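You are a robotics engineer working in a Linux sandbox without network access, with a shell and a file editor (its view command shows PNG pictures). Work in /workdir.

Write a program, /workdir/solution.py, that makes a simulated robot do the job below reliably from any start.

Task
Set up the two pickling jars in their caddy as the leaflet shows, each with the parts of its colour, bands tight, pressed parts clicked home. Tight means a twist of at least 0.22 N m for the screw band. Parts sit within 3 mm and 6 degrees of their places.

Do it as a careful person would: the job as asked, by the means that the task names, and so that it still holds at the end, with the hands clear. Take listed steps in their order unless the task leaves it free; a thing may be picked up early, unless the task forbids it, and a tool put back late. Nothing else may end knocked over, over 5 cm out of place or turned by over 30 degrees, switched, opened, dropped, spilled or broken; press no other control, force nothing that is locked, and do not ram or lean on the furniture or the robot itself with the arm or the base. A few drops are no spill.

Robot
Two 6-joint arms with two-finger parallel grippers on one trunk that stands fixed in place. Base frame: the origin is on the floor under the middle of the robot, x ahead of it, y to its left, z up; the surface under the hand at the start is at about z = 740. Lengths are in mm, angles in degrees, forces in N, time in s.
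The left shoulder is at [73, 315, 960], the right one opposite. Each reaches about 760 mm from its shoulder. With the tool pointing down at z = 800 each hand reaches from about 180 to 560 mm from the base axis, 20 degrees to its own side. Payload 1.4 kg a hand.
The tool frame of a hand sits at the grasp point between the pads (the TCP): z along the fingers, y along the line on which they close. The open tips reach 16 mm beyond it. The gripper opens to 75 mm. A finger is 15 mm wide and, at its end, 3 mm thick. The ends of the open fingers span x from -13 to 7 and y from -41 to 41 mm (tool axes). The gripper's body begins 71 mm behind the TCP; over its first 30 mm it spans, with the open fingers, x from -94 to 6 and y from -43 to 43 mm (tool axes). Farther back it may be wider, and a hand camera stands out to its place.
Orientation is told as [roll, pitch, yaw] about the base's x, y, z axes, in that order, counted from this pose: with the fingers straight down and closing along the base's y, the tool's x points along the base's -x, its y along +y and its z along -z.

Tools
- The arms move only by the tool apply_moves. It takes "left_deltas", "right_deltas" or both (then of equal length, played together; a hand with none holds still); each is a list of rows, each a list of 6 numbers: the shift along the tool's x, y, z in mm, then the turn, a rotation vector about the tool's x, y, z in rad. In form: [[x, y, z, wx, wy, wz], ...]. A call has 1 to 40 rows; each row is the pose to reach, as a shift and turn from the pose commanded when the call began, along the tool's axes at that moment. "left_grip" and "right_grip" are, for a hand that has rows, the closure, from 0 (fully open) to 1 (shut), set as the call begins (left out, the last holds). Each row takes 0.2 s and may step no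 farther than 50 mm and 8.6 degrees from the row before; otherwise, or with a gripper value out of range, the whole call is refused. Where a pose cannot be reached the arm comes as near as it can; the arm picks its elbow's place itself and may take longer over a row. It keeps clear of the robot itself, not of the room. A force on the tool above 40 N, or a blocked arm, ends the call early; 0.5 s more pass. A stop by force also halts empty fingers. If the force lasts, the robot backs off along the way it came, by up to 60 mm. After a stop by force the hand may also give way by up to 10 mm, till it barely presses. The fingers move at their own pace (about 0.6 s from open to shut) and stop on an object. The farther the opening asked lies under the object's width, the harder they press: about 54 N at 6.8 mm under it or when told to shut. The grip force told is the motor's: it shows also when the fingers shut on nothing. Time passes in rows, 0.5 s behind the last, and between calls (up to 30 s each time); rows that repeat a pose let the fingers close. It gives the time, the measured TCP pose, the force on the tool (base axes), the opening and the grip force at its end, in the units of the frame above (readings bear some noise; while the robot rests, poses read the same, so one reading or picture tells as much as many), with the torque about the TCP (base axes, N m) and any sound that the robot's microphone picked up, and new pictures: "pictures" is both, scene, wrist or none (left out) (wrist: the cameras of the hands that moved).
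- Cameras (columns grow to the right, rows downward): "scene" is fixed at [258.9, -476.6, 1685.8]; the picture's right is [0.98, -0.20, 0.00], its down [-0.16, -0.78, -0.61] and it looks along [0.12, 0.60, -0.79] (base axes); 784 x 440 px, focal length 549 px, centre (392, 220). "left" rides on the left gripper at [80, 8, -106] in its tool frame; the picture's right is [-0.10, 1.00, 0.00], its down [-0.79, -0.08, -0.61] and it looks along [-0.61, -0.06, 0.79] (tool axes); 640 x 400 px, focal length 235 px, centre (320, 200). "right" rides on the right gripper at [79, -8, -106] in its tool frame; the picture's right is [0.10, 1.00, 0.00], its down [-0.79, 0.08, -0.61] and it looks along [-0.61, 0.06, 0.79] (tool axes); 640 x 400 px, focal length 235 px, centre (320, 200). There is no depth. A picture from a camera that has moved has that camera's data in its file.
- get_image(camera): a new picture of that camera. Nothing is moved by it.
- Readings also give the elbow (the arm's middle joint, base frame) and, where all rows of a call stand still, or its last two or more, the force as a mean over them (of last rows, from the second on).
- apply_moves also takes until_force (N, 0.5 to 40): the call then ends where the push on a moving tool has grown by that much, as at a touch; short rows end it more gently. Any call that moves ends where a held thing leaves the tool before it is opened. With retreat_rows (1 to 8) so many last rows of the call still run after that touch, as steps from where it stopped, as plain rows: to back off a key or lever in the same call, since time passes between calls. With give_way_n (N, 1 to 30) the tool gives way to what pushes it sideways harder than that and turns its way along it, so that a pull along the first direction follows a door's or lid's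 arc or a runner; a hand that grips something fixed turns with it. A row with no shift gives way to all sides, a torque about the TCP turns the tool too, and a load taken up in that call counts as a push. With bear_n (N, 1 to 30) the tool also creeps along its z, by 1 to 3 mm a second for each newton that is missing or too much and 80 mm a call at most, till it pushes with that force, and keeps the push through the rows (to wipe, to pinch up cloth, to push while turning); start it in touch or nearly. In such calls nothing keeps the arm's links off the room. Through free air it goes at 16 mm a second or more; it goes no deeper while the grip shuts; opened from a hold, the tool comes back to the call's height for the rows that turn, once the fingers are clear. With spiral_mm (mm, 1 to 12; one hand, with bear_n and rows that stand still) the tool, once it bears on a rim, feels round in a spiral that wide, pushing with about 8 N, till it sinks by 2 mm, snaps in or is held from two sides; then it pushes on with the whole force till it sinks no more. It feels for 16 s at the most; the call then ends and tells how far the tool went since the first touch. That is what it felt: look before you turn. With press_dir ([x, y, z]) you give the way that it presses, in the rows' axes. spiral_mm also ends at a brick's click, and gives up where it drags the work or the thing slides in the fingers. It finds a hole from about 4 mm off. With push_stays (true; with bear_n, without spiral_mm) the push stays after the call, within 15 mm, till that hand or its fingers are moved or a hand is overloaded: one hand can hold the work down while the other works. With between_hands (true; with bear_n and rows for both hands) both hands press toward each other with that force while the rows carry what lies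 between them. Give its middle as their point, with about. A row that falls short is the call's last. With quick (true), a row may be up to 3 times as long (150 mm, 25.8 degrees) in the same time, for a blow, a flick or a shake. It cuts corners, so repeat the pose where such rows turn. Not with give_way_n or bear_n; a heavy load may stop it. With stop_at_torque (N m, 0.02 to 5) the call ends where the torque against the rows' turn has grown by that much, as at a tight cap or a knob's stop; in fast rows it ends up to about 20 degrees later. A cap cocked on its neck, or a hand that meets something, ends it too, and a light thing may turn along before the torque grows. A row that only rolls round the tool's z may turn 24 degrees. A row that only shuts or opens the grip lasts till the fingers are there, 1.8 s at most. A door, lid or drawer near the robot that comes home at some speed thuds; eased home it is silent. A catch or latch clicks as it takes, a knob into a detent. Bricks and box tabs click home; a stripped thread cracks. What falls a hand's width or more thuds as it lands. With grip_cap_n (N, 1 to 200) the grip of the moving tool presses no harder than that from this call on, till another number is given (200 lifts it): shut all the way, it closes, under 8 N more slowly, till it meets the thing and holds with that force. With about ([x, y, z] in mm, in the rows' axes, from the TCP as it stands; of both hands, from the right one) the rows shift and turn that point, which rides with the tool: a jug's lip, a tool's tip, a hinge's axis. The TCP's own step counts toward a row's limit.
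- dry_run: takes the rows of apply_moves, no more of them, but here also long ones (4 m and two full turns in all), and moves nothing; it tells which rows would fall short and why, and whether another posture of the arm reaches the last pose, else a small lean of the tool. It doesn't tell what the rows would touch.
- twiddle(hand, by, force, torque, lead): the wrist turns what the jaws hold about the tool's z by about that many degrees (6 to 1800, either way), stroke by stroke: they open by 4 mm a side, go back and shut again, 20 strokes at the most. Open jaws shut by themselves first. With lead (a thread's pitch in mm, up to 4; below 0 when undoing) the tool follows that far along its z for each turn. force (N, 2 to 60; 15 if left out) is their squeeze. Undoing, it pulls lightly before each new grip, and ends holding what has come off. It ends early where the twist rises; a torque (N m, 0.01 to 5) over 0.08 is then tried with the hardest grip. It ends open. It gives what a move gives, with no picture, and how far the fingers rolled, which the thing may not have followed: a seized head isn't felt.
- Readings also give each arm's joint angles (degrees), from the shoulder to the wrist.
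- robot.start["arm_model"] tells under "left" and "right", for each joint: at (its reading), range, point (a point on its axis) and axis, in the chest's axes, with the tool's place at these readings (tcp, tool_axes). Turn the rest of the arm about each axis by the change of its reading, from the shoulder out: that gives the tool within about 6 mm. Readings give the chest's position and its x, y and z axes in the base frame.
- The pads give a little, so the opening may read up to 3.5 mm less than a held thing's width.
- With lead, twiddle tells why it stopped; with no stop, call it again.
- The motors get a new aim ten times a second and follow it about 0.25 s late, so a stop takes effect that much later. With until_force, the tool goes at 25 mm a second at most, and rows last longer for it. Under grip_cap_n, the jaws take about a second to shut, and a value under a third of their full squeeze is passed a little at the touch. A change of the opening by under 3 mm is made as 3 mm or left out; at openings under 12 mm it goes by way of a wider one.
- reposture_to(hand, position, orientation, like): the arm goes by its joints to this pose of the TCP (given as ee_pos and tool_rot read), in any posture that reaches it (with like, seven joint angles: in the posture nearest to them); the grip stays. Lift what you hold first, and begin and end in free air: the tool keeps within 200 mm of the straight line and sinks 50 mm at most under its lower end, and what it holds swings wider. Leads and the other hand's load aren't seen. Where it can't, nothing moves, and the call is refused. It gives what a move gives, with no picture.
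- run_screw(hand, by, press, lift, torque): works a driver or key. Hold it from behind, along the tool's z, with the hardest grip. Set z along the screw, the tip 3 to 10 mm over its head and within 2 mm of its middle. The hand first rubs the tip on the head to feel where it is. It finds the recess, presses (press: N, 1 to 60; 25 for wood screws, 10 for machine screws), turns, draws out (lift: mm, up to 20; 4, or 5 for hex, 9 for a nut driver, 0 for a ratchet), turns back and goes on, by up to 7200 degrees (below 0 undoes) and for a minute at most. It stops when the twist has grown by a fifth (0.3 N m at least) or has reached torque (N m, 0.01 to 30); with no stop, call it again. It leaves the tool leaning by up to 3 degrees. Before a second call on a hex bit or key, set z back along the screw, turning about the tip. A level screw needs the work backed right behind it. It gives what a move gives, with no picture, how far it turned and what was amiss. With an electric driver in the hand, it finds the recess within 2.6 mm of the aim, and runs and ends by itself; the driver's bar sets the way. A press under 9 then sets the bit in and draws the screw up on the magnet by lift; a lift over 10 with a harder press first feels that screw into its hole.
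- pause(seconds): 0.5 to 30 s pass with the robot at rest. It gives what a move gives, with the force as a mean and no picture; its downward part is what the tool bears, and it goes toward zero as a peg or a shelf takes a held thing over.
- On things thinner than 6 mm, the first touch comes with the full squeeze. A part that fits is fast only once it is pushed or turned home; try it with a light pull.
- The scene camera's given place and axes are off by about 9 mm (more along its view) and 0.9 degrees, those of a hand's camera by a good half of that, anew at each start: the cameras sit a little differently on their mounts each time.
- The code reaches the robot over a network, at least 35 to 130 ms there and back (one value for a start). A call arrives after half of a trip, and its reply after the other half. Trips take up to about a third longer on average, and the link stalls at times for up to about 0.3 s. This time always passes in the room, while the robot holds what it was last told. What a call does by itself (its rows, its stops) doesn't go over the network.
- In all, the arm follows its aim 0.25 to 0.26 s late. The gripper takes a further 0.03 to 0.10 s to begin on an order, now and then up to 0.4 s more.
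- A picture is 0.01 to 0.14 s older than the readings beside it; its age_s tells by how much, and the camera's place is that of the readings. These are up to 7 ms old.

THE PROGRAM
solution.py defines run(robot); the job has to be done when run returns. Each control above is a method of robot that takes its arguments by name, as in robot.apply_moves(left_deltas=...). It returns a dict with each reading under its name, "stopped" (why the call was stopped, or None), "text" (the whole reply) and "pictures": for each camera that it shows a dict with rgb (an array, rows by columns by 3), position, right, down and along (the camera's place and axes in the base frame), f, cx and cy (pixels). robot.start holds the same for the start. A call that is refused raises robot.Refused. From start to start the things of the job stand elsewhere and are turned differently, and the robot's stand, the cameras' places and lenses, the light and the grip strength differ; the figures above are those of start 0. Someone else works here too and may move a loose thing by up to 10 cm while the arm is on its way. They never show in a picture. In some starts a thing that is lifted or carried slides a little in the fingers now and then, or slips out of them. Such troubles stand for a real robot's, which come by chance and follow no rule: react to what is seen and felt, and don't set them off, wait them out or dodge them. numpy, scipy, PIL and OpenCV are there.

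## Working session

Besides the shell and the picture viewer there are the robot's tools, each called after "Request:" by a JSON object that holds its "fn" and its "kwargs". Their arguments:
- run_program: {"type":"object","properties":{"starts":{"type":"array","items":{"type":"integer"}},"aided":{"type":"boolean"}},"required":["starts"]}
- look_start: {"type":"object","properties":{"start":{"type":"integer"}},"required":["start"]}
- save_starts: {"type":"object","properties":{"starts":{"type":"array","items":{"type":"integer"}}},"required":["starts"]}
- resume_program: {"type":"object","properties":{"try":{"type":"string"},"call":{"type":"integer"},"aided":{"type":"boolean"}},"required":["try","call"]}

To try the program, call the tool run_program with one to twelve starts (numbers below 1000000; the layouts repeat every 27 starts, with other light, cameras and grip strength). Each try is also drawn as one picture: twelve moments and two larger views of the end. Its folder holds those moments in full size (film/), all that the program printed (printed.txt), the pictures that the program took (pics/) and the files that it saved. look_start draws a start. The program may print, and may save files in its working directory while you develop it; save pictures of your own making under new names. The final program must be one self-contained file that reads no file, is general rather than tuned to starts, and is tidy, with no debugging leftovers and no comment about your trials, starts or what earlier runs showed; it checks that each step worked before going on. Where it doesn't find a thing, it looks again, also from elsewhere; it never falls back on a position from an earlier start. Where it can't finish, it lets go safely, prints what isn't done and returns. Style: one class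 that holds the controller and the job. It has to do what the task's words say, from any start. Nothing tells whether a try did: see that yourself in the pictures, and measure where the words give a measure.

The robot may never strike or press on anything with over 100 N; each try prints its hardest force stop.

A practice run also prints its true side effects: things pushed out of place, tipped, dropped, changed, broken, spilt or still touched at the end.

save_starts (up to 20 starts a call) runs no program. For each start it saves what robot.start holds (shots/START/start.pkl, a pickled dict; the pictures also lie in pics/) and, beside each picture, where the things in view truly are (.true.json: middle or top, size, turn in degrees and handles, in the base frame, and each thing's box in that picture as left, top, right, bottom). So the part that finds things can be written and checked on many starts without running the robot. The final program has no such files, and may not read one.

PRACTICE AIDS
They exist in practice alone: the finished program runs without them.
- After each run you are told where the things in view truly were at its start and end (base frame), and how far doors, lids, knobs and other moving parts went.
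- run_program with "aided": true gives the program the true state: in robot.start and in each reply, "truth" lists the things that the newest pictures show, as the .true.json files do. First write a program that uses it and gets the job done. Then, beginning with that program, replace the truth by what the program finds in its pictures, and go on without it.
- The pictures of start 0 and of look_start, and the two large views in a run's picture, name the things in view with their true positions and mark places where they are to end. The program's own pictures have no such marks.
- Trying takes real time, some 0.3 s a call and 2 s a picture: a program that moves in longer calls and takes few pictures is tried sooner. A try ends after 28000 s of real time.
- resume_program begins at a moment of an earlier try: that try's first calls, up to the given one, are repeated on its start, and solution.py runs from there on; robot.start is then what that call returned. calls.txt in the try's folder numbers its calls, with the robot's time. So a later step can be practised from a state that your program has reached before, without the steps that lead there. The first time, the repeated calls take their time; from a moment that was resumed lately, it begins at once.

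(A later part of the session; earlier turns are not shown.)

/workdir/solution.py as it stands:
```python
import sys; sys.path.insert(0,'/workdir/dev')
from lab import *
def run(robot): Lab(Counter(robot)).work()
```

```bash
cd /workdir; cat src/h_work.py
```

```text
    # ------------------------------------------------------------ taking

    def hold(self, arm, thing):
        """Makes a thing ride with the tool in the model, with its axis midway between the pads."""
        local, rates = self.relative(arm, thing)
        rows = rates @ self.covariance
        self.covariance[thing.slot], self.covariance[:, thing.slot] = rows, rows.T
        to_thing, skew = adjoint(inverse(local) @ frame(PAD)), abs(np.degrees(local[1, 2]))
        self.covariance[thing.slot, thing.slot] = rows @ rates.T + to_thing @ doubt((0.4, 2, 0.4), (2 + skew, 1, 1)) @ to_thing.T
        thing.parent, thing.local, thing.snags, arm.held = arm, local, 0, thing
        thing.loose = to_thing @ doubt((3, 0, 3), (skew / 2, 5, 0)) @ to_thing.T
        sideways = local[1, :3]
        points = np.array([[0, 0, apply(inverse(local), PAD[None])[0, 2] + z] for z in (-18, 18)])
        rates = np.c_[[sideways] * 2, np.cross(points, sideways)] / 0.25
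        self.correct(arm, thing, Record(A=local, H=rates.T @ rates, b=-rates.T @ apply(local, points)[:, 1] / 0.25))

    def sight(self, arm, thing):
        """Takes a picture that must not belie a thing's place."""
        if not self.confirm(self.look(arm), thing):
            raise Mishap("it isn't seen where it was")

    def close_on(self, arm, thing, grasp):
        """Brings the pads to their place on a part, and shuts them."""
        self.settle(arm, self.pose(thing) @ grasp, 1.0, 0.9)
        self.grip(arm, 0, PARTS[thing.kind].squeeze)
        if not -8 < arm.opening - thing.width < 3:
            thing.misses += 1
            raise Mishap("the fingers missed it")
        self.hold(arm, thing)

    def pick(self, arm, thing, grasp):
        """Comes down on a part from above and grips it."""
        planned, opening = self.pose(thing) @ grasp, min(thing.width + (10 if thing.parent else 16), OPEN)
        self.send(arm, [arm.command] * 2, opening)
        self.travel(arm, raised(planned, 35))
        self.sight(arm, thing)
        tool = self.pose(thing) @ grasp
        q = self.joints_to(arm, raised(tool, np.array([0, 15, 30])))
        gap = self.clearance(arm, q, hand_balls(opening), [thing], [None] + ancestors(thing.parent)).min()
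        if gap < 1 or length(pose_to_step(inverse(planned) @ tool) / [15, 15, 15, 0.3, 0.3, 0.3]) > 1:
            raise Mishap("things stand otherwise than planned")
        self.settle(arm, raised(tool, 30), 3, 10)
        self.glide(arm, raised(tool, 5))
        self.sight(arm, thing)
        self.close_on(arm, thing, grasp)

    def drag(self, thing):
        """Draws a part that no grasp reaches nearer, with the shut fingertips bearing on it."""
        leg = self.plan_drag(thing)
        if np.isinf(leg.cost):
            raise DeadEnd("it is out of reach")
        arm, planned = leg.arm, self.pose(thing) @ leg.touch
        self.grip(arm, 0)
        self.travel(arm, raised(planned, 35))
        self.sight(arm, thing)
        if length((self.pose(thing) @ leg.touch - planned)[:3, 3]) > 15:
            raise Mishap("things stand otherwise than planned")
        self.settle(arm, raised(self.pose(thing) @ leg.touch, 14), 2, 3)
        self.sight(arm, thing)
        self.settle(arm, self.pose(thing) @ leg.touch, 2.5, 2.5, 2)
        arm.load = (0.5 if thing.kind == "band" else 1.5) * UP
        self.send(arm, np.linspace(arm.command, arm.q + arm.bias - self.yielding(arm, arm.load), 4)[1:])
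        self.glide(arm, frame(leg.shift) @ self.pose(arm), 6)
        arm.load = np.zeros(3)
        self.relax(arm)
        self.put_on_table(thing, frame(0.9 * leg.shift) @ self.pose(thing), 6, 5)
        self.glide(arm, raised(self.pose(arm), 35))
        self.grip(arm, 30)
        self.sight(arm, thing)

    def lift(self, arm, rise):
        arm.load = -PARTS[arm.held.kind].weight * UP
        self.glide(arm, raised(self.pose(arm), rise))
        self.sight(arm, arm.held)

    # ------------------------------------------------------------ placing

    def seat_of(self, thing):
        """The thing that a part belongs on, and its pose there."""
        part = PARTS[thing.kind]
        support = next(t for t in self.things if t.kind == part.on and (t is self.caddy or t.jar == thing.jar))
        return support, frame((POCKETS[thing.jar] if thing.kind == "jar" else 0, 0, part.height))

    def offset(self, thing):
        """A part's pose, counted from its seat."""
        support, seat = self.seat_of(thing)
        return inverse(self.pose(support) @ seat) @ self.pose(thing)

    def seated(self, thing):
        """Whether a part is in its seat, though perhaps not yet pressed or screwed home."""
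        T, part = self.offset(thing), PARTS[thing.kind]
        aside = length(apply(T, thing.form.middle[None])[0, :2])
        if thing.kind in FASTENED:
            return thing.fast or aside < 6.5 and -5 < T[2, 3] < part.stays and tilt(T) < 11
        return (aside < (2.8 if part.push else 2.3) and -4 < T[2, 3] < (part.stays if thing.parent in self.arms else 2.8)
                and tilt(T) < 5.5 and not (thing.form.turns and T[0, 0] < np.cos(0.1)))

    def aim(self, arm, seat, planned):
        """The tool's pose that brings the held thing to a seat; a round thing is turned as planned."""
        local = arm.held.local
        if not arm.held.form.turns:
            R = (inverse(seat) @ planned @ local)[:3, :3]
            seat = seat @ standing(np.arctan2(R[1, 0] - R[0, 1], R[0, 0] + R[1, 1]))
        return seat @ inverse(local)

    def pushing(self, arm, force, twist=0.0):
        """The command that presses the held thing down where it is."""
        middle = apply(self.pose(arm.held), arm.held.form.middle[None])[0]
        return arm.q + arm.bias + self.yielding(arm, -force * UP, middle, twist)

    def relax(self, arm):
        """Takes the command back to where the arm is, so that it presses on nothing."""
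        self.send(arm, np.linspace(arm.command, arm.q + arm.bias, 4)[1:])

    def jostle(self, thing):
        """Takes into the model that work on a part may have shifted its jar in the pocket, and the caddy."""
        for other in ancestors(self.seat_of(thing)[0]):
            shift, turn = {"jar": (0.4, 0.8), "caddy": (0.3, 0.1)}.get(other.kind, (0, 0))
            self.covariance[other.slot, other.slot] += doubt((shift, shift, 0), (0, 0, turn))

    def bear(self, arm, force):
        """Lets the held thing sink under a light push."""
        goal = self.pushing(arm, force)
        self.send(arm, [*np.linspace(arm.command, goal, 4)[1:], goal, goal])
        self.relax(arm)

    def let_go(self, arm, spare):
        thing, arm.held, arm.load = arm.held, None, np.zeros(3)
        self.grip(arm, min(thing.width + spare, OPEN))

    def set_down(self, arm, spot, planned):
        """Sets the held part on a free spot of the table."""
        thing = arm.held
        self.travel(arm, raised(self.aim(arm, spot, planned), 25))
        self.confirm(self.look(arm), thing)
        self.settle(arm, raised(self.aim(arm, spot, planned), 6), 3, 3)
        self.settle(arm, raised(self.aim(arm, spot, planned), -0.5), 3, 1.5, 2)
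        self.bear(arm, 1)
        self.put_on_table(thing, frame((self.pose(thing) - spot)[:3, 3] * [1, 1, 0]) @ spot, 2, 5)
        thing.upset = abs(tilt(spot) - PARTS[thing.kind].tilts[0]) > 1
        self.let_go(arm, 16)
        self.withdraw(arm)
        if thing.upset:
            self.lose(thing)
        else:
            self.sight(arm, thing)

    def insert(self, arm, planned):
        """Lines the held part up over the mouth of its seat and lowers it in."""
        thing, part = arm.held, PARTS[arm.held.kind]
        support, seat = self.seat_of(thing)

        def over(height):
            return self.aim(arm, self.pose(support) @ seat @ frame(height * UP), planned)

        def line_up(height):
            for _ in range(4):
                self.settle(arm, over(height), 0.7, 1.5)
                self.sight(arm, thing)
                if length(self.offset(thing)[:2, 3]) < 0.9:
                    break

        def sink(height):
            self.glide(arm, over(height), 5)
            for force in (3, 6):
                if self.offset(thing)[2, 3] > height + 3:
                    self.bear(arm, force)
                    self.jostle(thing)
            return self.offset(thing)[2, 3] < height + 3

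        before = self.pose(support)[:3, 3]
        self.travel(arm, over(part.depth + 18))
        view = self.look(arm)
        if not self.confirm(view, self.caddy) or length(self.pose(support)[:3, 3] - before) > 15:
            raise Mishap("its seat isn't where it was")
        if not self.confirm(view, thing):
            raise Mishap("it isn't seen between the fingers")
        for _ in range(4):
            self.settle(arm, over(part.depth + 9), 2, 4)
            line_up(part.depth + 3.5)
            steps = np.linspace(max(part.depth - 8, part.rest), part.rest, 1 + int(part.depth - part.rest) // 10)
            if all(sink(height) for height in steps):
                if part.push:
                    self.bear(arm, part.push)
                elif thing.kind not in FASTENED:
                    line_up(part.rest)
                return
        raise Mishap("it doesn't go in")

    def leave(self, arm):
        """Lets go of a part in its seat, and looks how it sits."""
        thing = arm.held
        (support, seat), T = self.seat_of(thing), self.offset(thing)
        height = min(T[2, 3], PARTS["band"].rest) if thing.kind == "band" and not thing.fast else 0
        self.attach(thing, support, seat @ frame([*np.clip(T[:2, 3], -1, 1), height], spin(2, heading(T[:3, 0]))),
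                    doubt((1, 1, 1.5), (1.5, 1.5, 2 * bool(thing.form.turns))), doubt((3, 3, 5), (5, 5, 0)))
        thing.upset = False
        self.jostle(thing)
        self.let_go(arm, 10)
        self.withdraw(arm)
        self.confirm(self.look(arm), thing)
        thing.misses = int(not thing.seen)

    def pin(self, thing):
        """Takes into the model that a part which is home has only a little play."""
        support, seat = self.seat_of(thing)
        play = 2.0 if thing.kind in ("weight", "bell") else 0.7 if thing.kind == "jar" else 0.4
        H = np.linalg.inv(doubt((play, play, 0.3), (0.4, 0.4, 1.5 if thing.form.turns else 1e3)))
        home = seat if thing.form.turns else seat @ standing(heading(self.offset(thing)[:3, 0]))
        self.correct(support, thing, Record(A=home, H=H, b=np.zeros(6)))
        thing.loose, thing.done = doubt((1, 1, 0), (0, 0, 2)) * (thing.kind == "jar"), True

    # ------------------------------------------------------------ fastening

    def press(self, arm):
        """Presses on the held part, harder each time, until it clicks."""
        self.grip(arm, 0, 45)
        for force in (12, 17, 22, 26, 30):
            ramp_up = np.linspace(arm.q + arm.bias, self.pushing(arm, force), 6)
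            self.send(arm, [*ramp_up[1:], *ramp_up[[-1, -1]], *ramp_up[-2::-2], ramp_up[0]])
            if arm.held.fast:
                break
        self.relax(arm)

    def swing(self, arm, band, sense):
        """The postures of a turn about a band's axis, as far as the way is clear."""
        support, seat = self.seat_of(band)
        axis = self.pose(support) @ seat
        tools = axis @ standing(sense * np.radians(np.arange(2.5, 101, 2.5))) @ inverse(axis) @ self.pose(arm)
        q = self.joints_to(arm, tools)
        gap = self.clearance(arm, q, hand_balls(OPEN), [band], ancestors(support))
        spare = np.min([joint_margin(arm.geometry, q) - 0.08, (gap - 6) / 200, 0.8 - abs(q[:, 4]), 1.8 - abs(q[:, 5])], axis=0)
        return q[np.logical_and.accumulate((spare > 0) | (np.diff(spare, append=-9) > 0.001) & (gap > 2))]

    def tight(self, arm):
        """Twists the held band with a bounded torque, and tells whether it stands up to that."""
        for turn in range(10):
            goal = self.pushing(arm, 3, -TIGHT - 0.2)
            self.send(arm, [(arm.command + goal) / 2, goal, goal, goal])
            twist = arm.moment[2]
            if twist > TIGHT or turn > 2 and twist < 0.15:
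                break
        self.relax(arm)
        return twist > TIGHT

    def tighten(self, arm):
        """Screws the held band down, stroke by stroke."""
        band = arm.held
        support, seat = self.seat_of(band)
        for _ in range(20):
            q = self.swing(arm, band, -1)
            if len(q) > 2:
                lead = self.pushing(arm, 3) - arm.q + FRICTION * np.clip(np.diff(q, axis=0, prepend=[arm.q]) / 0.004, -1, 1)
                self.send(arm, np.linspace(arm.command, arm.q + lead[0], 3)[1:])
                if self.send(arm, q + lead, stop_at_torque=0.15)["stopped"] or arm.moment[2] > 0.15:
                    band.fast = self.tight(arm)
                    if band.fast:
                        return
                    continue
                self.relax(arm)
            pitch, height = np.radians(lean(inverse(band.local))), self.offset(band)[2, 3]
            self.attach(band, support, seat @ frame(height * UP), doubt((0.4, 0.4, 1.5), (1, 1, 0)), doubt((2, 2, 3), 2))
            self.jostle(band)
            self.let_go(arm, OPEN)
            q = self.swing(arm, band, 1)
            if len(q) < 6:
                raise Mishap("there is no room to turn it")
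            self.follow(arm, q[::-4][::-1], 20)
            self.sight(arm, band)
            tool = inverse(self.pose(band)) @ self.pose(arm)
            self.close_on(arm, band, hand_pose(pad_height(band, pitch) * UP, heading(tool[:3, 1]) - np.pi / 2, pitch))
        raise Mishap("it doesn't get tight")
```

```bash
cd /workdir; cat src/i_job.py; cat dev/lab.py; cat dev/sum.sh
```

```text
    # ------------------------------------------------------------ the steps

    def peek(self, arm, x, y, z, yaw, pitch):
        """A picture from a pose that is given for the left arm and mirrored for the right one."""
        self.travel(arm, hand_pose((x, y * arm.outward, z), np.radians(yaw) * arm.outward, np.radians(pitch)))
        return self.new_view(arm, self.robot.get_image(camera=arm.side)["pictures"][arm.side])

    def survey(self):
        """Looks over the table with both hands and builds the model."""
        for arm in self.arms:
            self.park(arm)
        views = []
        for shift in (0, 45):
            views += [self.peek(arm, x, y + shift, z + shift / 2, *rest) for arm in self.arms for x, y, z, *rest in INNER_VIEWS]
            self.map_table(views)
            self.return_to_present()
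            for arm in self.arms[::-1]:
                end = (arm.outward * MAP[self.on_table(MAP) > 0][:, 1]).max() if len(self.table_edges) else 0
                views += [self.peek(arm, x, np.clip(end - 130, 300, y) - shift, *rest) for x, y, *rest in OUTER_VIEWS]
            self.make_sense(views)
            self.return_to_present()
            if self.caddy.known:
                return self.seek(self.caddy)

    def search(self, thing, everywhere):
        """Looks for a missing thing where it was last, and then, if asked, all over the table."""
        cells = MAP[20:51:30, 10::22].reshape(-1, 3)
        cells = sorted(cells[self.on_table(cells) > 0], key=lambda cell: -cell[1] * self.active.outward)
        last = [thing.local[:3, 3]] * 3 if thing.local[2, 3] else []
        eyes = []
        for point in last + cells * (everywhere or not last):
            if not thing.known:
                self.inspect(point, eyes)
        thing.sought = True

    def find_label(self, jar):
        """Looks at a jar's doubtful faces until it is clear which one bears the label."""
        def appeal(eye):
            way = apply(inverse(self.pose(jar)), eye[None])[0] - LABEL[2] * UP
            facing = spin(2, np.arange(4) * np.pi / 2) @ [0, -1, 0] @ way / length(way)
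            return 3 * (ramp(facing, 0.25, 0.55) * ramp(jar.faces, -1.5, 0)).sum()

        eyes = []
        while not self.face_label(jar) and len(eyes) < 3 and jar.known:
            self.inspect(self.pose(jar)[:3, 3] + LABEL[2] * UP, eyes, appeal)

    def identify(self, thing):
        """Finds out from two close pictures how a fallen part lies."""
        eyes = []
        views = [self.inspect(self.middle(thing), eyes) for _ in range(2)]
        poses = frame([*self.middle(thing)[:2], TABLE]) @ stances(thing.kind, True)
        scores = np.zeros(len(poses))
        for view in views:
            self.recall(view)
            for i, pose in enumerate(poses):
                self.put_on_table(thing, pose, 3, 8)
                A, rates = self.relative(view.arm.camera, thing)
                fitted = fit(view, thing.form, thing.shade, A, A, rates @ self.covariance @ rates.T,
                             lambda points, A: self.visible(view, thing, points, A))
                scores[i] += fitted.merit if fitted else 0
        self.put_on_table(thing, poses[scores.argmax()], 3, 8)
        thing.upset = abs(tilt(thing.local) - PARTS[thing.kind].tilts[0]) > 1
        for view in views:
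            self.recall(view)
            self.observe(view, thing)
        self.return_to_present()

    def seek(self, thing):
        """Makes sure of the places of the caddy and of a part, and looks briefly for whatever else is missing."""
        needed = [self.caddy] + ancestors(thing)
        for other in (self.caddy, thing):
            eyes = []
            for _ in range(3):
                if other.known and other.misses and other.parent not in self.arms:
                    self.confirm(self.inspect(self.middle(other), eyes), other)
        for lost in self.missing():
            if lost in needed or not lost.sought:
                self.search(lost, lost in needed)
        if thing.known and thing.upset and thing.parent is None:
            self.identify(thing)
        if thing.kind == "jar" and thing.parent is None:
            self.find_label(thing)
        if not thing.known or not self.caddy.known:
            raise DeadEnd("it can't be found")

    def advance(self, thing, away=False):
        """Takes a part one leg further on its way, and fastens it once it is in its seat."""
        part = PARTS[thing.kind]
        if thing.fast:
            return self.leave(thing.parent) if thing.parent in self.arms else self.pin(thing)
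        self.seek(thing)
        arm, seated = thing.parent, self.seated(thing)
        if arm not in self.arms:
            if seated and thing.kind not in FASTENED:
                return self.pin(thing)
            leg, rise = self.plan(thing, away), part.depth - part.rest + 15 if thing.parent else 35
            if not leg.reached and thing.parent is None:
                return self.drag(thing)
            if np.isinf(leg.cost):
                raise DeadEnd("there is no way to take it there")
            arm = leg.arm
            self.pick(arm, thing, leg.grasp)
            if not seated:
                self.lift(arm, rise)
        if not seated:
            if thing.kind == "jar":
                self.face_label(thing)
            leg = self.plan(thing, away or thing.snags > 1)
            if np.isinf(leg.cost):
                raise Mishap("it can't be taken on with this grasp")
            if leg.spot is not None:
                return self.set_down(arm, leg.spot, leg.tool)
            self.insert(arm, leg.tool)
        if thing.kind in FASTENED and not thing.fast and abs(lean(self.pose(arm))) < 63:
            (self.tighten if thing.kind == "band" else self.press)(arm)
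        if thing.kind in FASTENED and not self.seated(thing):
            raise Mishap("it doesn't go home")
        self.leave(arm)

    def recover(self):
        """After a mishap: finds out what the hand holds, leaves it if it stands firm, and takes the hand clear."""
        arm, thing = self.active, self.active.held
        arm.load = arm.load * bool(thing)
        self.relax(arm)
        if thing:
            thing.snags += 1
            self.grip(arm, 0, PARTS[thing.kind].squeeze)
            gone, T = arm.opening < thing.width - 9, self.offset(thing)
            if self.seated(thing) or gone and length(T[:2, 3]) < 15 and tilt(T) < 15:
                self.leave(arm)
            elif gone:
                self.lose(thing)
                self.let_go(arm, 10)
                if thing is self.tamper and length(thing.local[:2, 3] - self.holder.local[:2, 3]) < 20:
                    self.stand_tamper()
                    thing.misses = 1
        elif arm.shut:
            self.grip(arm, min(arm.opening + 10, OPEN))
        self.withdraw(arm)

    def persist(self, label, action, finished, attempts):
        """Repeats an action until it is finished, and recovers from each mishap on the way."""
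        for arm in self.arms:
            arm.shunned = []
        for _ in range(attempts):
            if finished():
                break
            try:
                action()
            except DeadEnd as mishap:
                print(f"{label}: {mishap}")
                break
            except (Mishap, self.robot.Refused) as mishap:
                print(f"{label}: {mishap}")
                self.active.shunned.append(self.active.goal)
                for _ in range(3):
                    with suppress(Mishap, self.robot.Refused):
                        self.recover()
                        break

    def put_away(self, thing):
        leg = self.plan(thing, away=True)
        if np.isinf(leg.cost):
            raise DeadEnd("there is no place to put it down")
        self.set_down(thing.parent, leg.spot, leg.tool)

    def handle(self, thing, early=False):
        """Works on a part until it is home or, if early, until it lies within easy reach; ends with empty hands."""
        def finished():
            return not (thing.parent in self.arms or thing.known and self.barred(thing)) if early else thing.done

        self.persist(title(thing), lambda: self.advance(thing, early), finished, 6 if early else 16)
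        self.persist(title(thing), lambda: self.put_away(thing), lambda: thing.parent not in self.arms, 4)

    def steps(self):
        """The parts in the leaflet's order, step by step, those of the farther jar first."""
        pockets = {colour: apply(self.pose(self.caddy), np.array([[x, 0, 0]]))[0] for colour, x in POCKETS.items()}
        for kind in STACK:
            pair = [thing for thing in self.things if thing.kind == kind]
            if kind in PLAIN:
                pair.sort(key=lambda thing: thing.local[1, 3])
                for thing, colour in zip(pair, sorted(COLOURS, key=lambda colour: pockets[colour][1])):
                    thing.jar = colour
            yield sorted(pair, key=lambda thing: -pockets[thing.jar][0])
        yield [self.tamper]

    def work(self):
        self.persist("survey", self.survey, lambda: self.caddy.known, 3)
        steps = list(self.steps()) if self.caddy.known else []
        self.order = sum(steps, [])
        for thing in self.order[:1:-1]:
            self.handle(thing, early=True)
        for step in steps:
            for thing in step * 2:
                if not any(arm.held for arm in self.arms):
                    self.handle(thing)
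            if not all(thing.done for thing in step):
                break
        for arm in self.arms:
            self.persist("withdrawing", lambda: self.park(arm), lambda: not arm.out, 4)
        left = [title(thing) for thing in self.things if thing.kind in PARTS and not thing.done]
        print("Not done: " + ", ".join(left) if left else "Both jars are set up.")


def run(robot):
    Pickler(robot).work()
"""Development wrapper: logs, keeps pictures with overlays, pickles the state for resume_program."""
import os
os.environ['OMP_NUM_THREADS']=os.environ['OPENBLAS_NUM_THREADS']='1'
import sys, pickle, time, traceback, zlib
sys.path.insert(0,'/workdir/dev')
from show import *
class Counter:
    def __init__(s,robot,n=0): s.r=robot; s.n=n; s.start=robot.start; s.Refused=robot.Refused; s.last=None; s.t=0
    def __getattr__(s,name):
        f=getattr(s.r,name)
        def g(**kw):
            s.n+=1; rep=f(**kw); s.last=rep; s.t=rep.get("t",s.t)
            extra=[l for l in rep['text'].split('\n') if not l.startswith(('t:','left_','right_','chest','left joints','right joints','stops so far'))]
            if extra and name!='get_image': log(f'   [{s.n}]',' | '.join(extra)[:300])
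            return rep
        return g
def log(*a):
    with open('log.txt','a') as f: print(*a,file=f)
def name(t): return f"{(t.jar or '')[:1]}.{t.kind}"
def off(c,t):
    T=c.offset(t); return f"{T[:3,3].round(1)} tilt {np.degrees(np.arccos(min(T[2,2],1))):.1f}"
def traced(fn):
    def g(s,*a,**k):
        n=s.robot.n; r=getattr(Pickler,fn)(s,*a,**k); arm=s.active
        if fn!='settle' or s.verbose>1: log(f'  {fn} [{n}-{s.robot.n}]',*[x for x in a if isinstance(x,(int,float))],'off '+off(s,arm.held) if arm.held and length(s.offset(arm.held)[:3,3])<70 else '','F',arm.force.round(1),'Mz',arm.moment[2],'w',arm.opening,*([r] if isinstance(r,(bool,np.bool_)) else []))
        return r
    return g
class Lab(Pickler):
    verbose=1; only_early=False
    def state(s):
        r=s.robot; s.robot=None; s.calls=r.n; F=[t.form for t in s.things]
        for t in s.things: t.form=None
        b=pickle.dumps(s); s.robot=r
        for t,f in zip(s.things,F): t.form=f
        return b
    def save(s,tag): open(f'state_{s.robot.n}.pkl','wb').write(s.state()); log(f'== {tag} at call {s.robot.n} t {s.robot.t} real {time.time()%1e5:.0f}')
    @staticmethod
    def thaw(b):
        s=pickle.loads(b)
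        for t in s.things: t.form=SHAPES[t.kind]
        for a in s.arms: a.fingers.form=SHAPES['fingers']
        if not hasattr(s,"chance"): s.chance=np.random.default_rng(0)
        if not hasattr(s,"order"): s.order=[]
        for t in s.things:
            for k,v in dict(upset=False,snags=0,righting=False,width=PARTS[t.kind].width if t.kind in PARTS else 0).items(): t.__dict__.setdefault(k,v)
        for a in s.arms:
            a.geometry.limits[2,0]=np.radians(-71)
            for k,v in dict(shut=False,goal=np.zeros(6),shunned=[]).items(): a.__dict__.setdefault(k,v)
        return s
    @staticmethod
    def load(run,n,robot):
        s=Lab.thaw(open(glob.glob(f'/workdir/runs/{run}/state_{n}.pkl')[0],'rb').read()); s.robot=Counter(robot,s.calls); return s
    def new_view(s,arm,picture):
        if s.robot is not None and hasattr(s.robot,'n'):
            pic=dict(picture); pic['rgb']=cv2.imencode('.png',pic['rgb'])[1]
            pickle.dump((zlib.compress(s.state(),1),arm.side,pic),open(f'look_{s.robot.n}.pkl','wb'))
        return super().new_view(arm,picture)
    def look(s,arm):
        was=[t.known for t in s.things]; v=super().look(arm); n=s.robot.n
        tcp=s.pose(arm)[:3,3]; near=[t for t in s.things if t.seen is False or t.seen and length(apply(s.pose(t),t.form.middle[None])[0]-tcp)<90]
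        log(f'   look {n}:',*[f"{name(t)}{'' if t.seen else '!'}({t.fitted.count},{t.fitted.coloured:.2f},{t.fitted.support:.2f})" for t in near if t.fitted], *(['off',off(s,arm.held)] if arm.held and length(s.offset(arm.held)[:3,3])<70 else []),
            *[f"{'FOUND' if t.known else 'LOST'} {name(t)} {s.pose(t)[:3,3].round()}" for t,w in zip(s.things,was) if t.known!=w])
        return v
    def glide(s,arm,goal,*a,**k):
        rep=super().glide(arm,goal,*a,**k); T=s.pose(arm)
        if s.verbose>1: log(f'    glide {s.robot.n} miss',T[:3,3]-goal[:3,3],np.degrees(length(pose_to_step(inverse(T)@goal)[3:])).round(1),'F',arm.force)
        return rep
    def plan(s,thing,away=False):
        t=time.process_time(); leg=super().plan(thing,away); T=s.pose(thing)@leg.grasp
        f=lambda T:f"{T[:3,3].round()} yaw {np.degrees(heading(T[:3,1]))-90:.0f} lean {np.degrees(np.arctan2(T[2,0],-T[2,2])):.0f}"
        if not getattr(s,'quiet',0): log(f' plan {name(thing)} {leg.arm.side} cost {leg.cost:.1f} {f(T) if not leg.arm.held else "held"} -> {"RELAY" if leg.spot is not None else "seat"} {f(leg.tool)} ({time.process_time()-t:.1f}s)')
        return leg
    def plan_drag(s,thing):
        b=super().plan_drag(thing)
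        if np.isfinite(b.cost): T=s.pose(thing)@b.touch; log(' drag',name(thing),s.middle(thing).round(),b.arm.side,b.cost.round(1),b.shift.round(),'z',T[:3,2],'x',T[:3,0])
        return b
    def survey(s):
        if s.caddy.known: return
        super().survey(); log('survey missing',[name(t) for t in s.missing()],'table',s.table_edges[:,2],*[f'{name(t)}{s.pose(t)[:2,3].round()}' for t in s.things],[t.faces.round(1) for t in s.things[:2]])
    def handle(s,thing,early=False):
        if not (early and any(t.done for t in s.things)) and (early or not s.only_early): super().handle(thing,early)
    def barred(s,thing):
        q=getattr(s,'quiet',0); s.quiet=True; r=super().barred(thing); s.quiet=q
        if r: log('BARRED',name(thing))
        return r
    def identify(s,thing):
        super().identify(thing); log(f'IDENTIFIED [{s.robot.n}]',name(thing),s.middle(thing).round(),'tilt',tilt(thing.local).round(),'yaw',np.degrees(heading(thing.local[:3,2])).round())
    def steps(s):
        if s.order: return [s.order[i:i+2] for i in range(0,len(s.order),2)]
        return super().steps()
    def advance(s,thing,away=False):
        s.save(name(thing))
        try: return super().advance(thing,away)
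        except Mishap as e: log(f'MISHAP [{s.robot.n}] {name(thing)}: {e}',[f.name for f in traceback.extract_tb(e.__traceback__)][2:]); raise
    def pin(s,thing): log(f' DONE {name(thing)} {off(s,thing)}',thing.faces.round(1) if thing.kind=='jar' else ''); super().pin(thing)
    def inspect(s,point,*a): log('  inspect',point.round()); return super().inspect(point,*a)
    def get(s,kind,jar=None): return next(t for t in s.things if t.kind==kind and t.jar==jar)
    def work(s):
        super().work(); s.save('end'); log('cpu',time.process_time())
    for fn in ('bear','press','tight','tighten','leave','close_on','insert','set_down','recover','settle','drag'): locals()[fn]=traced(fn)
def replay(run,n):
    b,side,pic=pickle.load(open(glob.glob(f'/workdir/runs/{run}/look_{n}.pkl')[0],'rb')); c=Lab.thaw(zlib.decompress(b)); pic['rgb']=cv2.imdecode(pic['rgb'],1)
    arm=c.arms[SIDES.index(side)]; v=c.new_view(arm,pic); return c,arm,v
#!/bin/sh
# sum.sh RUN : mishaps and oddities of each start
for d in /workdir/runs/$1_start*; do echo "#### $(basename $d) $(tail -2 $d/log.txt | tr '\n' ' ') | $(tail -1 $d/printed.txt)"; grep -E 'MISHAP|LOST|FOUND|out of reach|stopped|survey missing \[.[^]]|heard.*(thud|crack)' $d/log.txt | sed -E 's/^ +look ([0-9]+):.*((LOST|FOUND).*)/  look \1 \2/; s/ table \[.*//; s/; the commanded pose is now the measured one//' | cut -c1-${2:-170} | head -${3:-25}; done
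```

```bash
cd /workdir; cat build.sh; ./build.sh; cp solution.py dev/wrapper.py; cp dev/job.py solution.py; ls runs | tail -12; grep -n "" runs/031_start37/log.txt | sed -n '/o.airlock at call 5/,$p' | cut -c1-220 | head -90
```

```text
#!/bin/sh
cat /workdir/src/[a-z]_*.py > /workdir/dev/job.py
028_start37
028_start46
030_start52
030_start53
031_start29
031_start30
031_start34
031_start36
031_start37
031_start42
031_start52
031_start53
236:== o.airlock at call 538 t 970.2 real 6628
237: plan o.airlock left cost 5.0 [ 531. -116.  762.] yaw -17 lean -45 -> seat [374. 244. 908.] yaw -264 lean 45 (0.1s)
238:   look 541: o.airlock(201,0.28,0.72)
239:   look 545: o.airlock(205,0.20,0.76) .block(225,0.96,0.89)
240:  close_on [545-548]  F [-0.5  0.5  0.9] Mz 0.01 w 31.0
241:   look 550: o.airlock(206,0.38,0.67) .block(210,0.96,0.87)
242: plan o.airlock left cost 3.9 held -> seat [374. 242. 909.] yaw -264 lean 45 (0.0s)
243:   look 553: o.airlock(200,0.96,0.51) off [ 2.2  0.1 31.4] tilt 1.3
244:   look 560: o.band(101,0.55,0.56) o.airlock(196,0.99,0.55) off [ 3.5  1.3 13.1] tilt 2.3
245:   look 565: o.band(107,0.46,0.45) o.airlock(200,0.97,0.59) off [ 5.   2.3 12.5] tilt 5.2
246:   look 570: o.band(108,0.75,0.63) o.airlock!(196,0.96,0.56) off [ 0.5  0.  13.7] tilt 0.4
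247:MISHAP [570] o.airlock: it isn't seen where it was ['g', 'insert', 'line_up', 'sight']
248:  recover [570-574] off [ 1.3 -1.3 26.7] tilt 1.3 F [ 0.3  0.2 -0.7] Mz 0.02 w 30.7
249:== o.airlock at call 574 t 1016.9 real 6665
250: plan o.airlock left cost 5.0 held -> seat [373. 237. 916.] yaw -129 lean 52 (0.0s)
251:   look 577: o.airlock!(197,0.67,0.24) off [ 1.9  2.4 26.3] tilt 0.7
252:   look 586: o.jar!(17,1.00,0.26) o.band(78,0.90,0.62) o.airlock(148,1.00,0.57) off [ 3.7 -2.2 24.7] tilt 2.5
253:   look 591: o.band!(101,0.35,0.36) o.airlock(148,1.00,0.60) off [ 2.7 -2.9 15.5] tilt 0.8
254:   look 596: o.jar!(19,1.00,0.12) o.band!(104,0.04,0.36) o.airlock(150,0.99,0.56) off [-1.3 -1.9 16.1] tilt 1.3
255:   look 601: o.jar!(18,1.00,0.13) o.band(105,0.04,0.51) o.airlock(150,1.00,0.57) off [-1.3 -1.4 16.4] tilt 1.1
256:  bear [602-604] 3 off [ 5.2 -4.6 13.1] tilt 1.8 F [1.4 1.6 1.9] Mz -0.03 w 30.7
257:  bear [604-606] 6 off [ 5.4 -4.8 12.9] tilt 1.6 F [-0.1 -0.4  2.5] Mz -0.04 w 30.7
258:   look 615: o.jar!(18,1.00,0.29) o.band(101,0.13,0.44) o.airlock(150,0.99,0.59) off [ 0.7  0.9 18. ] tilt 0.1
259:   look 617: o.jar!(18,1.00,0.18) o.band!(100,0.10,0.43) o.airlock(150,1.00,0.60) off [ 0.5  0.6 18. ] tilt 0.0
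260:  bear [618-620] 3 off [ 3.2 -3.4 13.5] tilt 1.3 F [0.7 2.1 0.4] Mz -0.01 w 30.7
261:  bear [620-622] 6 off [ 4.3 -3.3 13.1] tilt 1.2 F [1.9 1.4 0.1] Mz 0.01 w 30.7
262:   look 629: o.jar!(18,1.00,0.30) o.band!(102,0.18,0.37) o.airlock(150,1.00,0.58) off [-0.1 -0.3 17.9] tilt 0.1
263:  bear [630-632] 3 off [ 2.5 -4.6 13.8] tilt 1.9 F [0.9 1.3 0.6] Mz 0.0 w 30.7
264:  bear [632-634] 6 off [ 4.5 -4.5 13.3] tilt 1.8 F [0.6 0.7 1. ] Mz -0.01 w 30.7
265:   look 640: o.jar!(18,1.00,0.29) o.band(101,0.17,0.45) o.airlock(150,0.99,0.57) off [ 0.8  1.1 17.8] tilt 0.1
266:   look 643: o.jar!(18,1.00,0.19) o.band(99,0.15,0.48) o.airlock(150,1.00,0.59) off [ 0.6  1.  17.9] tilt 0.1
267:   look 646: o.jar!(18,1.00,0.11) o.band(99,0.15,0.46) o.airlock(150,1.00,0.58) off [ 0.5  0.9 17.8] tilt 0.3
268:   look 651: o.jar!(18,1.00,0.06) o.band(100,0.15,0.44) o.airlock(150,1.00,0.59) off [ 0.3  0.8 17.9] tilt 0.3
269:  bear [652-654] 3 off [ 3.  -2.9 14.1] tilt 1.6 F [1.2 0.8 1. ] Mz 0.03 w 30.7
270:  bear [654-656] 6 off [ 4.7 -2.7 13.4] tilt 1.4 F [1.4 1.1 1.9] Mz 0.0 w 30.7
271:MISHAP [656] o.airlock: it doesn't go in ['g', 'insert']
272:  recover [656-660] off [ 2.9  0.5 26.7] tilt 0.3 F [-0.7  1.  -1.2] Mz 0.0 w 30.7
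273:== o.airlock at call 660 t 1109.0 real 6842
274: plan o.airlock left cost 13.9 held -> RELAY [275. -89. 765.] yaw -66 lean -51 (5.8s)
275:   look 663: o.airlock(149,0.21,0.52) o.cap(171,0.32,0.50)
276:  bear [669-671] 1  F [0.7 0.5 0.6] Mz 0.05 w 30.7
277:   look 675: o.airlock!(204,0.12,0.29) o.cap(149,0.26,0.57)
278:MISHAP [675] o.airlock: it isn't seen where it was ['g', 'set_down', 'sight']
279:  recover [675-676]  F [-0.1  1.  -0.3] Mz 0.01 w 48.8
280:== o.airlock at call 676 t 1141.2 real 6875
281:  inspect [ 276. -107.  756.]
282:MISHAP [676] o.airlock: no clear path ['seek', 'inspect', 'inspect', 'travel', 'park', 'route']
283:  recover [676-677]  F [ 0.5 -0.3  0.3] Mz -0.02 w 48.8
284:== o.airlock at call 677 t 1143.1 real 6876
285:  inspect [ 276. -107.  756.]
286:MISHAP [677] o.airlock: no clear path ['seek', 'inspect', 'inspect', 'travel', 'park', 'route']
287:  recover [677-678]  F [-0.1  0.7  0.4] Mz 0.05 w 48.8
288:== o.airlock at call 678 t 1144.8 real 6878
289:  inspect [ 276. -107.  756.]
290:MISHAP [678] o.airlock: no clear path ['seek', 'inspect', 'inspect', 'travel', 'park', 'route']
291:  recover [678-679]  F [ 0.3 -0.4  0. ] Mz -0.01 w 48.8
292:== o.airlock at call 679 t 1146.5 real 6879
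293:  inspect [ 276. -107.  756.]
294:MISHAP [679] o.airlock: no clear path ['seek', 'inspect', 'inspect', 'travel', 'park', 'route']
295:  recover [679-680]  F [0.3 0.1 0.1] Mz 0.0 w 48.8
296:== o.airlock at call 680 t 1148.3 real 6880
297:  inspect [ 276. -107.  756.]
298:MISHAP [680] o.airlock: no clear path ['seek', 'inspect', 'inspect', 'travel', 'park', 'route']
299:  recover [680-681]  F [-0.3  0.8 -0.7] Mz 0.0 w 48.8
300:== o.airlock at call 681 t 1150.0 real 6882
301:  inspect [ 276. -107.  756.]
302:MISHAP [681] o.airlock: no clear path ['seek', 'inspect', 'inspect', 'travel', 'park', 'route']
303:  recover [681-682]  F [-0.5 -0.8 -0.7] Mz 0.02 w 48.8
304:== o.airlock at call 682 t 1151.7 real 6883
305:  inspect [ 276. -107.  756.]
306:MISHAP [682] o.airlock: no clear path ['seek', 'inspect', 'inspect', 'travel', 'park', 'route']
307:  recover [682-683]  F [ 0.6 -0.3  0.3] Mz 0.0 w 48.8
308:== o.airlock at call 683 t 1153.5 real 6884
309:  inspect [ 276. -107.  756.]
310:MISHAP [683] o.airlock: no clear path ['seek', 'inspect', 'inspect', 'travel', 'park', 'route']
311:  recover [683-684]  F [ 0.2 -0.6  1. ] Mz 0.01 w 48.8
312:== o.airlock at call 684 t 1155.1 real 6886
313:  inspect [ 276. -107.  756.]
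314:MISHAP [684] o.airlock: no clear path ['seek', 'inspect', 'inspect', 'travel', 'park', 'route']
315:  recover [684-685]  F [-0.2  0.1 -1. ] Mz -0.02 w 48.8
316:== o.airlock at call 685 t 1156.8 real 6887
317:  inspect [ 276. -107.  756.]
318:MISHAP [685] o.airlock: no clear path ['seek', 'inspect', 'inspect', 'travel', 'park', 'route']
319:  recover [685-686]  F [0.  0.1 0.1] Mz 0.02 w 48.8
320:== o.airlock at call 686 t 1158.5 real 6889
321:  inspect [ 276. -107.  756.]
322:MISHAP [686] o.airlock: no clear path ['seek', 'inspect', 'inspect', 'travel', 'park', 'route']
323:  recover [686-687]  F [ 0.1  0.2 -0.4] Mz -0.02 w 48.8
324:== o.airlock at call 687 t 1160.2 real 6890
325:  inspect [ 276. -107.  756.]
```

Request:
{"fn": "run_program", "kwargs": {"starts": [55,56]}}

```text
start 55: the program ran to its end; ended at 1284 s after 825 calls; force stops 0; side effects: none; picture: runs/032_start55/film.png
truly, at the start (base frame, mm): jar caddy middle [489.0, -55.0, 757.0], turned -91.0 degrees; cabbage jar middle [516.0, 129.0, 791.0], turned -62.0 degrees; pickle weight middle [460.0, 234.0, 754.0], turned -146.0 degrees; purple jar lid middle [489.0, 443.0, 749.0], turned 54.0 degrees; float bell middle [475.0, 293.0, 755.0], turned 176.0 degrees; carrot jar middle [610.0, 31.0, 791.0], turned -142.0 degrees; pickle weight middle [577.0, -259.0, 754.0], turned 134.0 degrees; orange jar lid middle [338.0, -234.0, 749.0], turned -21.0 degrees; float bell middle [459.0, -345.0, 755.0], turned -65.0 degrees; wooden tamper middle [332.0, -117.0, 803.0], turned -62.0 degrees; screw band middle [302.0, 265.0, 747.0], turned 84.0 degrees; purple grommet middle [358.0, 141.0, 748.0], turned 173.0 degrees; purple airlock middle [676.0, 209.0, 756.0],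 turned -32.0 degrees; purple dust cap middle [462.0, 352.0, 747.0], turned -103.0 degrees; screw band middle [345.0, -34.0, 747.0], turned 78.0 degrees; orange grommet middle [638.0, -360.0, 748.0], turned 116.0 degrees
truly, at the end (base frame, mm): jar caddy middle [489.0, -55.0, 757.0], turned -91.0 degrees; cabbage jar middle [490.0, 13.0, 801.0], turned -93.0 degrees; pickle weight middle [488.0, 13.0, 837.0], turned -179.0 degrees; purple jar lid middle [490.0, 13.0, 856.0], turned 5.0 degrees; float bell middle [489.0, 14.0, 901.0], turned 153.0 degrees; carrot jar middle [487.0, -123.0, 801.0], turned -93.0 degrees; pickle weight middle [487.0, -122.0, 837.0], turned 161.0 degrees; orange jar lid middle [487.0, -123.0, 856.0], turned -25.0 degrees; float bell middle [486.0, -124.0, 901.0], turned -38.0 degrees; wooden tamper middle [490.0, -54.0, 802.0], turned -93.0 degrees; screw band middle [490.0, 13.0, 849.0], turned -87.0 degrees; purple grommet middle [490.0, 13.0, 866.0], turned 152.0 degrees; purple airlock middle [490.0, 13.0, 890.0], turned 84.0 degrees; purple dust cap middle [490.0, 13.0, 916.0], turned -154.0 degrees; screw band middle [487.0, -123.0, 849.0], turned -64.0 degrees; orange grommet middle [487.0, -123.0, 866.0], turned 139.0 degrees
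Both jars are set up.

start 56: the program ran to its end; ended at 1672 s after 1033 calls; force stops 0; side effects: none; picture: runs/032_start56/film.png
truly, at the start (base frame, mm): jar caddy middle [463.0, 207.0, 757.0], turned -99.0 degrees; cabbage jar middle [421.0, 447.0, 791.0], turned -80.0 degrees; pickle weight middle [362.0, 2.0, 754.0], turned -130.0 degrees; purple jar lid middle [412.0, 571.0, 749.0], turned -94.0 degrees; float bell middle [351.0, 300.0, 755.0], turned -178.0 degrees; carrot jar middle [415.0, -209.0, 791.0], turned -11.0 degrees; pickle weight middle [484.0, -35.0, 754.0], turned 10.0 degrees; orange jar lid middle [283.0, -63.0, 749.0], turned 29.0 degrees; float bell middle [319.0, -166.0, 755.0], turned -76.0 degrees; wooden tamper middle [277.0, 221.0, 803.0], turned -127.0 degrees; screw band middle [291.0, 461.0, 747.0], turned -133.0 degrees; purple grommet middle [292.0, 587.0, 748.0], turned -18.0 degrees; purple airlock middle [516.0, 410.0, 756.0], turned 39.0 degrees; purple dust cap middle [645.0, 543.0, 747.0], turned -110.0 degrees; screw band middle [371.0, -98.0, 747.0], turned 5.0 degrees; orange grommet middle [545.0, -22.0, 748.0], turned 89.0 degrees
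truly, at the end (base frame, mm): jar caddy middle [463.0, 207.0, 757.0], turned -99.0 degrees; cabbage jar middle [473.0, 274.0, 801.0], turned -100.0 degrees; pickle weight middle [474.0, 273.0, 837.0], turned -96.0 degrees; purple jar lid middle [473.0, 274.0, 856.0], turned -135.0 degrees; float bell middle [474.0, 273.0, 902.0], turned 169.0 degrees; carrot jar middle [452.0, 140.0, 801.0], turned -100.0 degrees; pickle weight middle [451.0, 140.0, 837.0], turned 31.0 degrees; orange jar lid middle [452.0, 140.0, 856.0], turned 63.0 degrees; float bell middle [450.0, 141.0, 901.0], turned -74.0 degrees; wooden tamper middle [462.0, 207.0, 802.0], turned -61.0 degrees; screw band middle [473.0, 274.0, 849.0], turned 90.0 degrees; purple grommet middle [473.0, 274.0, 867.0], turned -65.0 degrees; purple airlock middle [473.0, 274.0, 891.0], turned 107.0 degrees; purple dust cap middle [473.0, 274.0, 917.0], turned -155.0 degrees; screw band middle [452.0, 140.0, 849.0], turned -85.0 degrees; orange grommet middle [452.0, 140.0, 866.0], turned 87.0 degrees
orange airlock: it doesn't go home
orange airlock: it doesn't go home
orange airlock: it isn't seen where it was
orange bell: it doesn't go in
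orange bell: it doesn't go in
Both jars are set up.
```

```bash
cd /workdir; cp dev/wrapper.py solution.py; cat dev/zoom.py; cd dev; python zoom.py o.airlock 70 031_start37:553 560 565 570 586 617 && echo ok
```

```text
# zoom.py NAME size RUN:N ... : raw and overlaid close-ups round a thing
from lab import *
ims=[];raw=[]; nm=sys.argv[1]; half=float(sys.argv[2]); W=int(os.environ.get('W',380))
for a in sys.argv[3:]:
    if ':' in a: run,n=a.split(':')
    else: n=a
    c,arm,v=replay(run,n)
    if not os.environ.get('PRE'): c.observe_all(v)
    t=next(t for t in c.things if name(t)==nm); cam=c.recall(v); P=apply(inverse(cam),c.middle(t)[None]); uv=project(v,P)[0]; r=half*v.f/P[0,2]; k=W/2/r
    M=np.array([[-k,0,W/2+k*uv[0]],[0,-k,W/2+k*uv[1]]]); im=cv2.warpAffine((255*(v.rgb/255.)**.75).astype(np.uint8),M,(W,W),flags=cv2.INTER_CUBIC); ov=im.copy()
    for o in c.things:
        if o.known:
            A=inverse(cam)@c.pose(o); X,_=edges(v,o.form,A); X=X[c.visible(v,o,X,A)]
            for p in project(v,apply(A,X))@M[:,:2].T+M[:,2]: cv2.circle(ov,tuple(np.rint(p).astype(int).tolist()),1,((0,255,0) if o.seen is not False else (255,0,0)) if o is t else (0,200,255),-1)
    cv2.putText(im,f'{run[-2:]}:{n}',(5,20),0,.6,(255,255,0),2); raw.append(im); ims.append(ov)
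n=max(1,min(len(ims),1920//W)); rows=[]
for i in range(0,len(ims),n):
    pad=[ims[0]*0]*(n-len(ims[i:i+n])); rows+=raw[i:i+n]+pad+([] if os.environ.get('RAW') else ims[i:i+n]+pad)
sheet(rows,n)
ok
```

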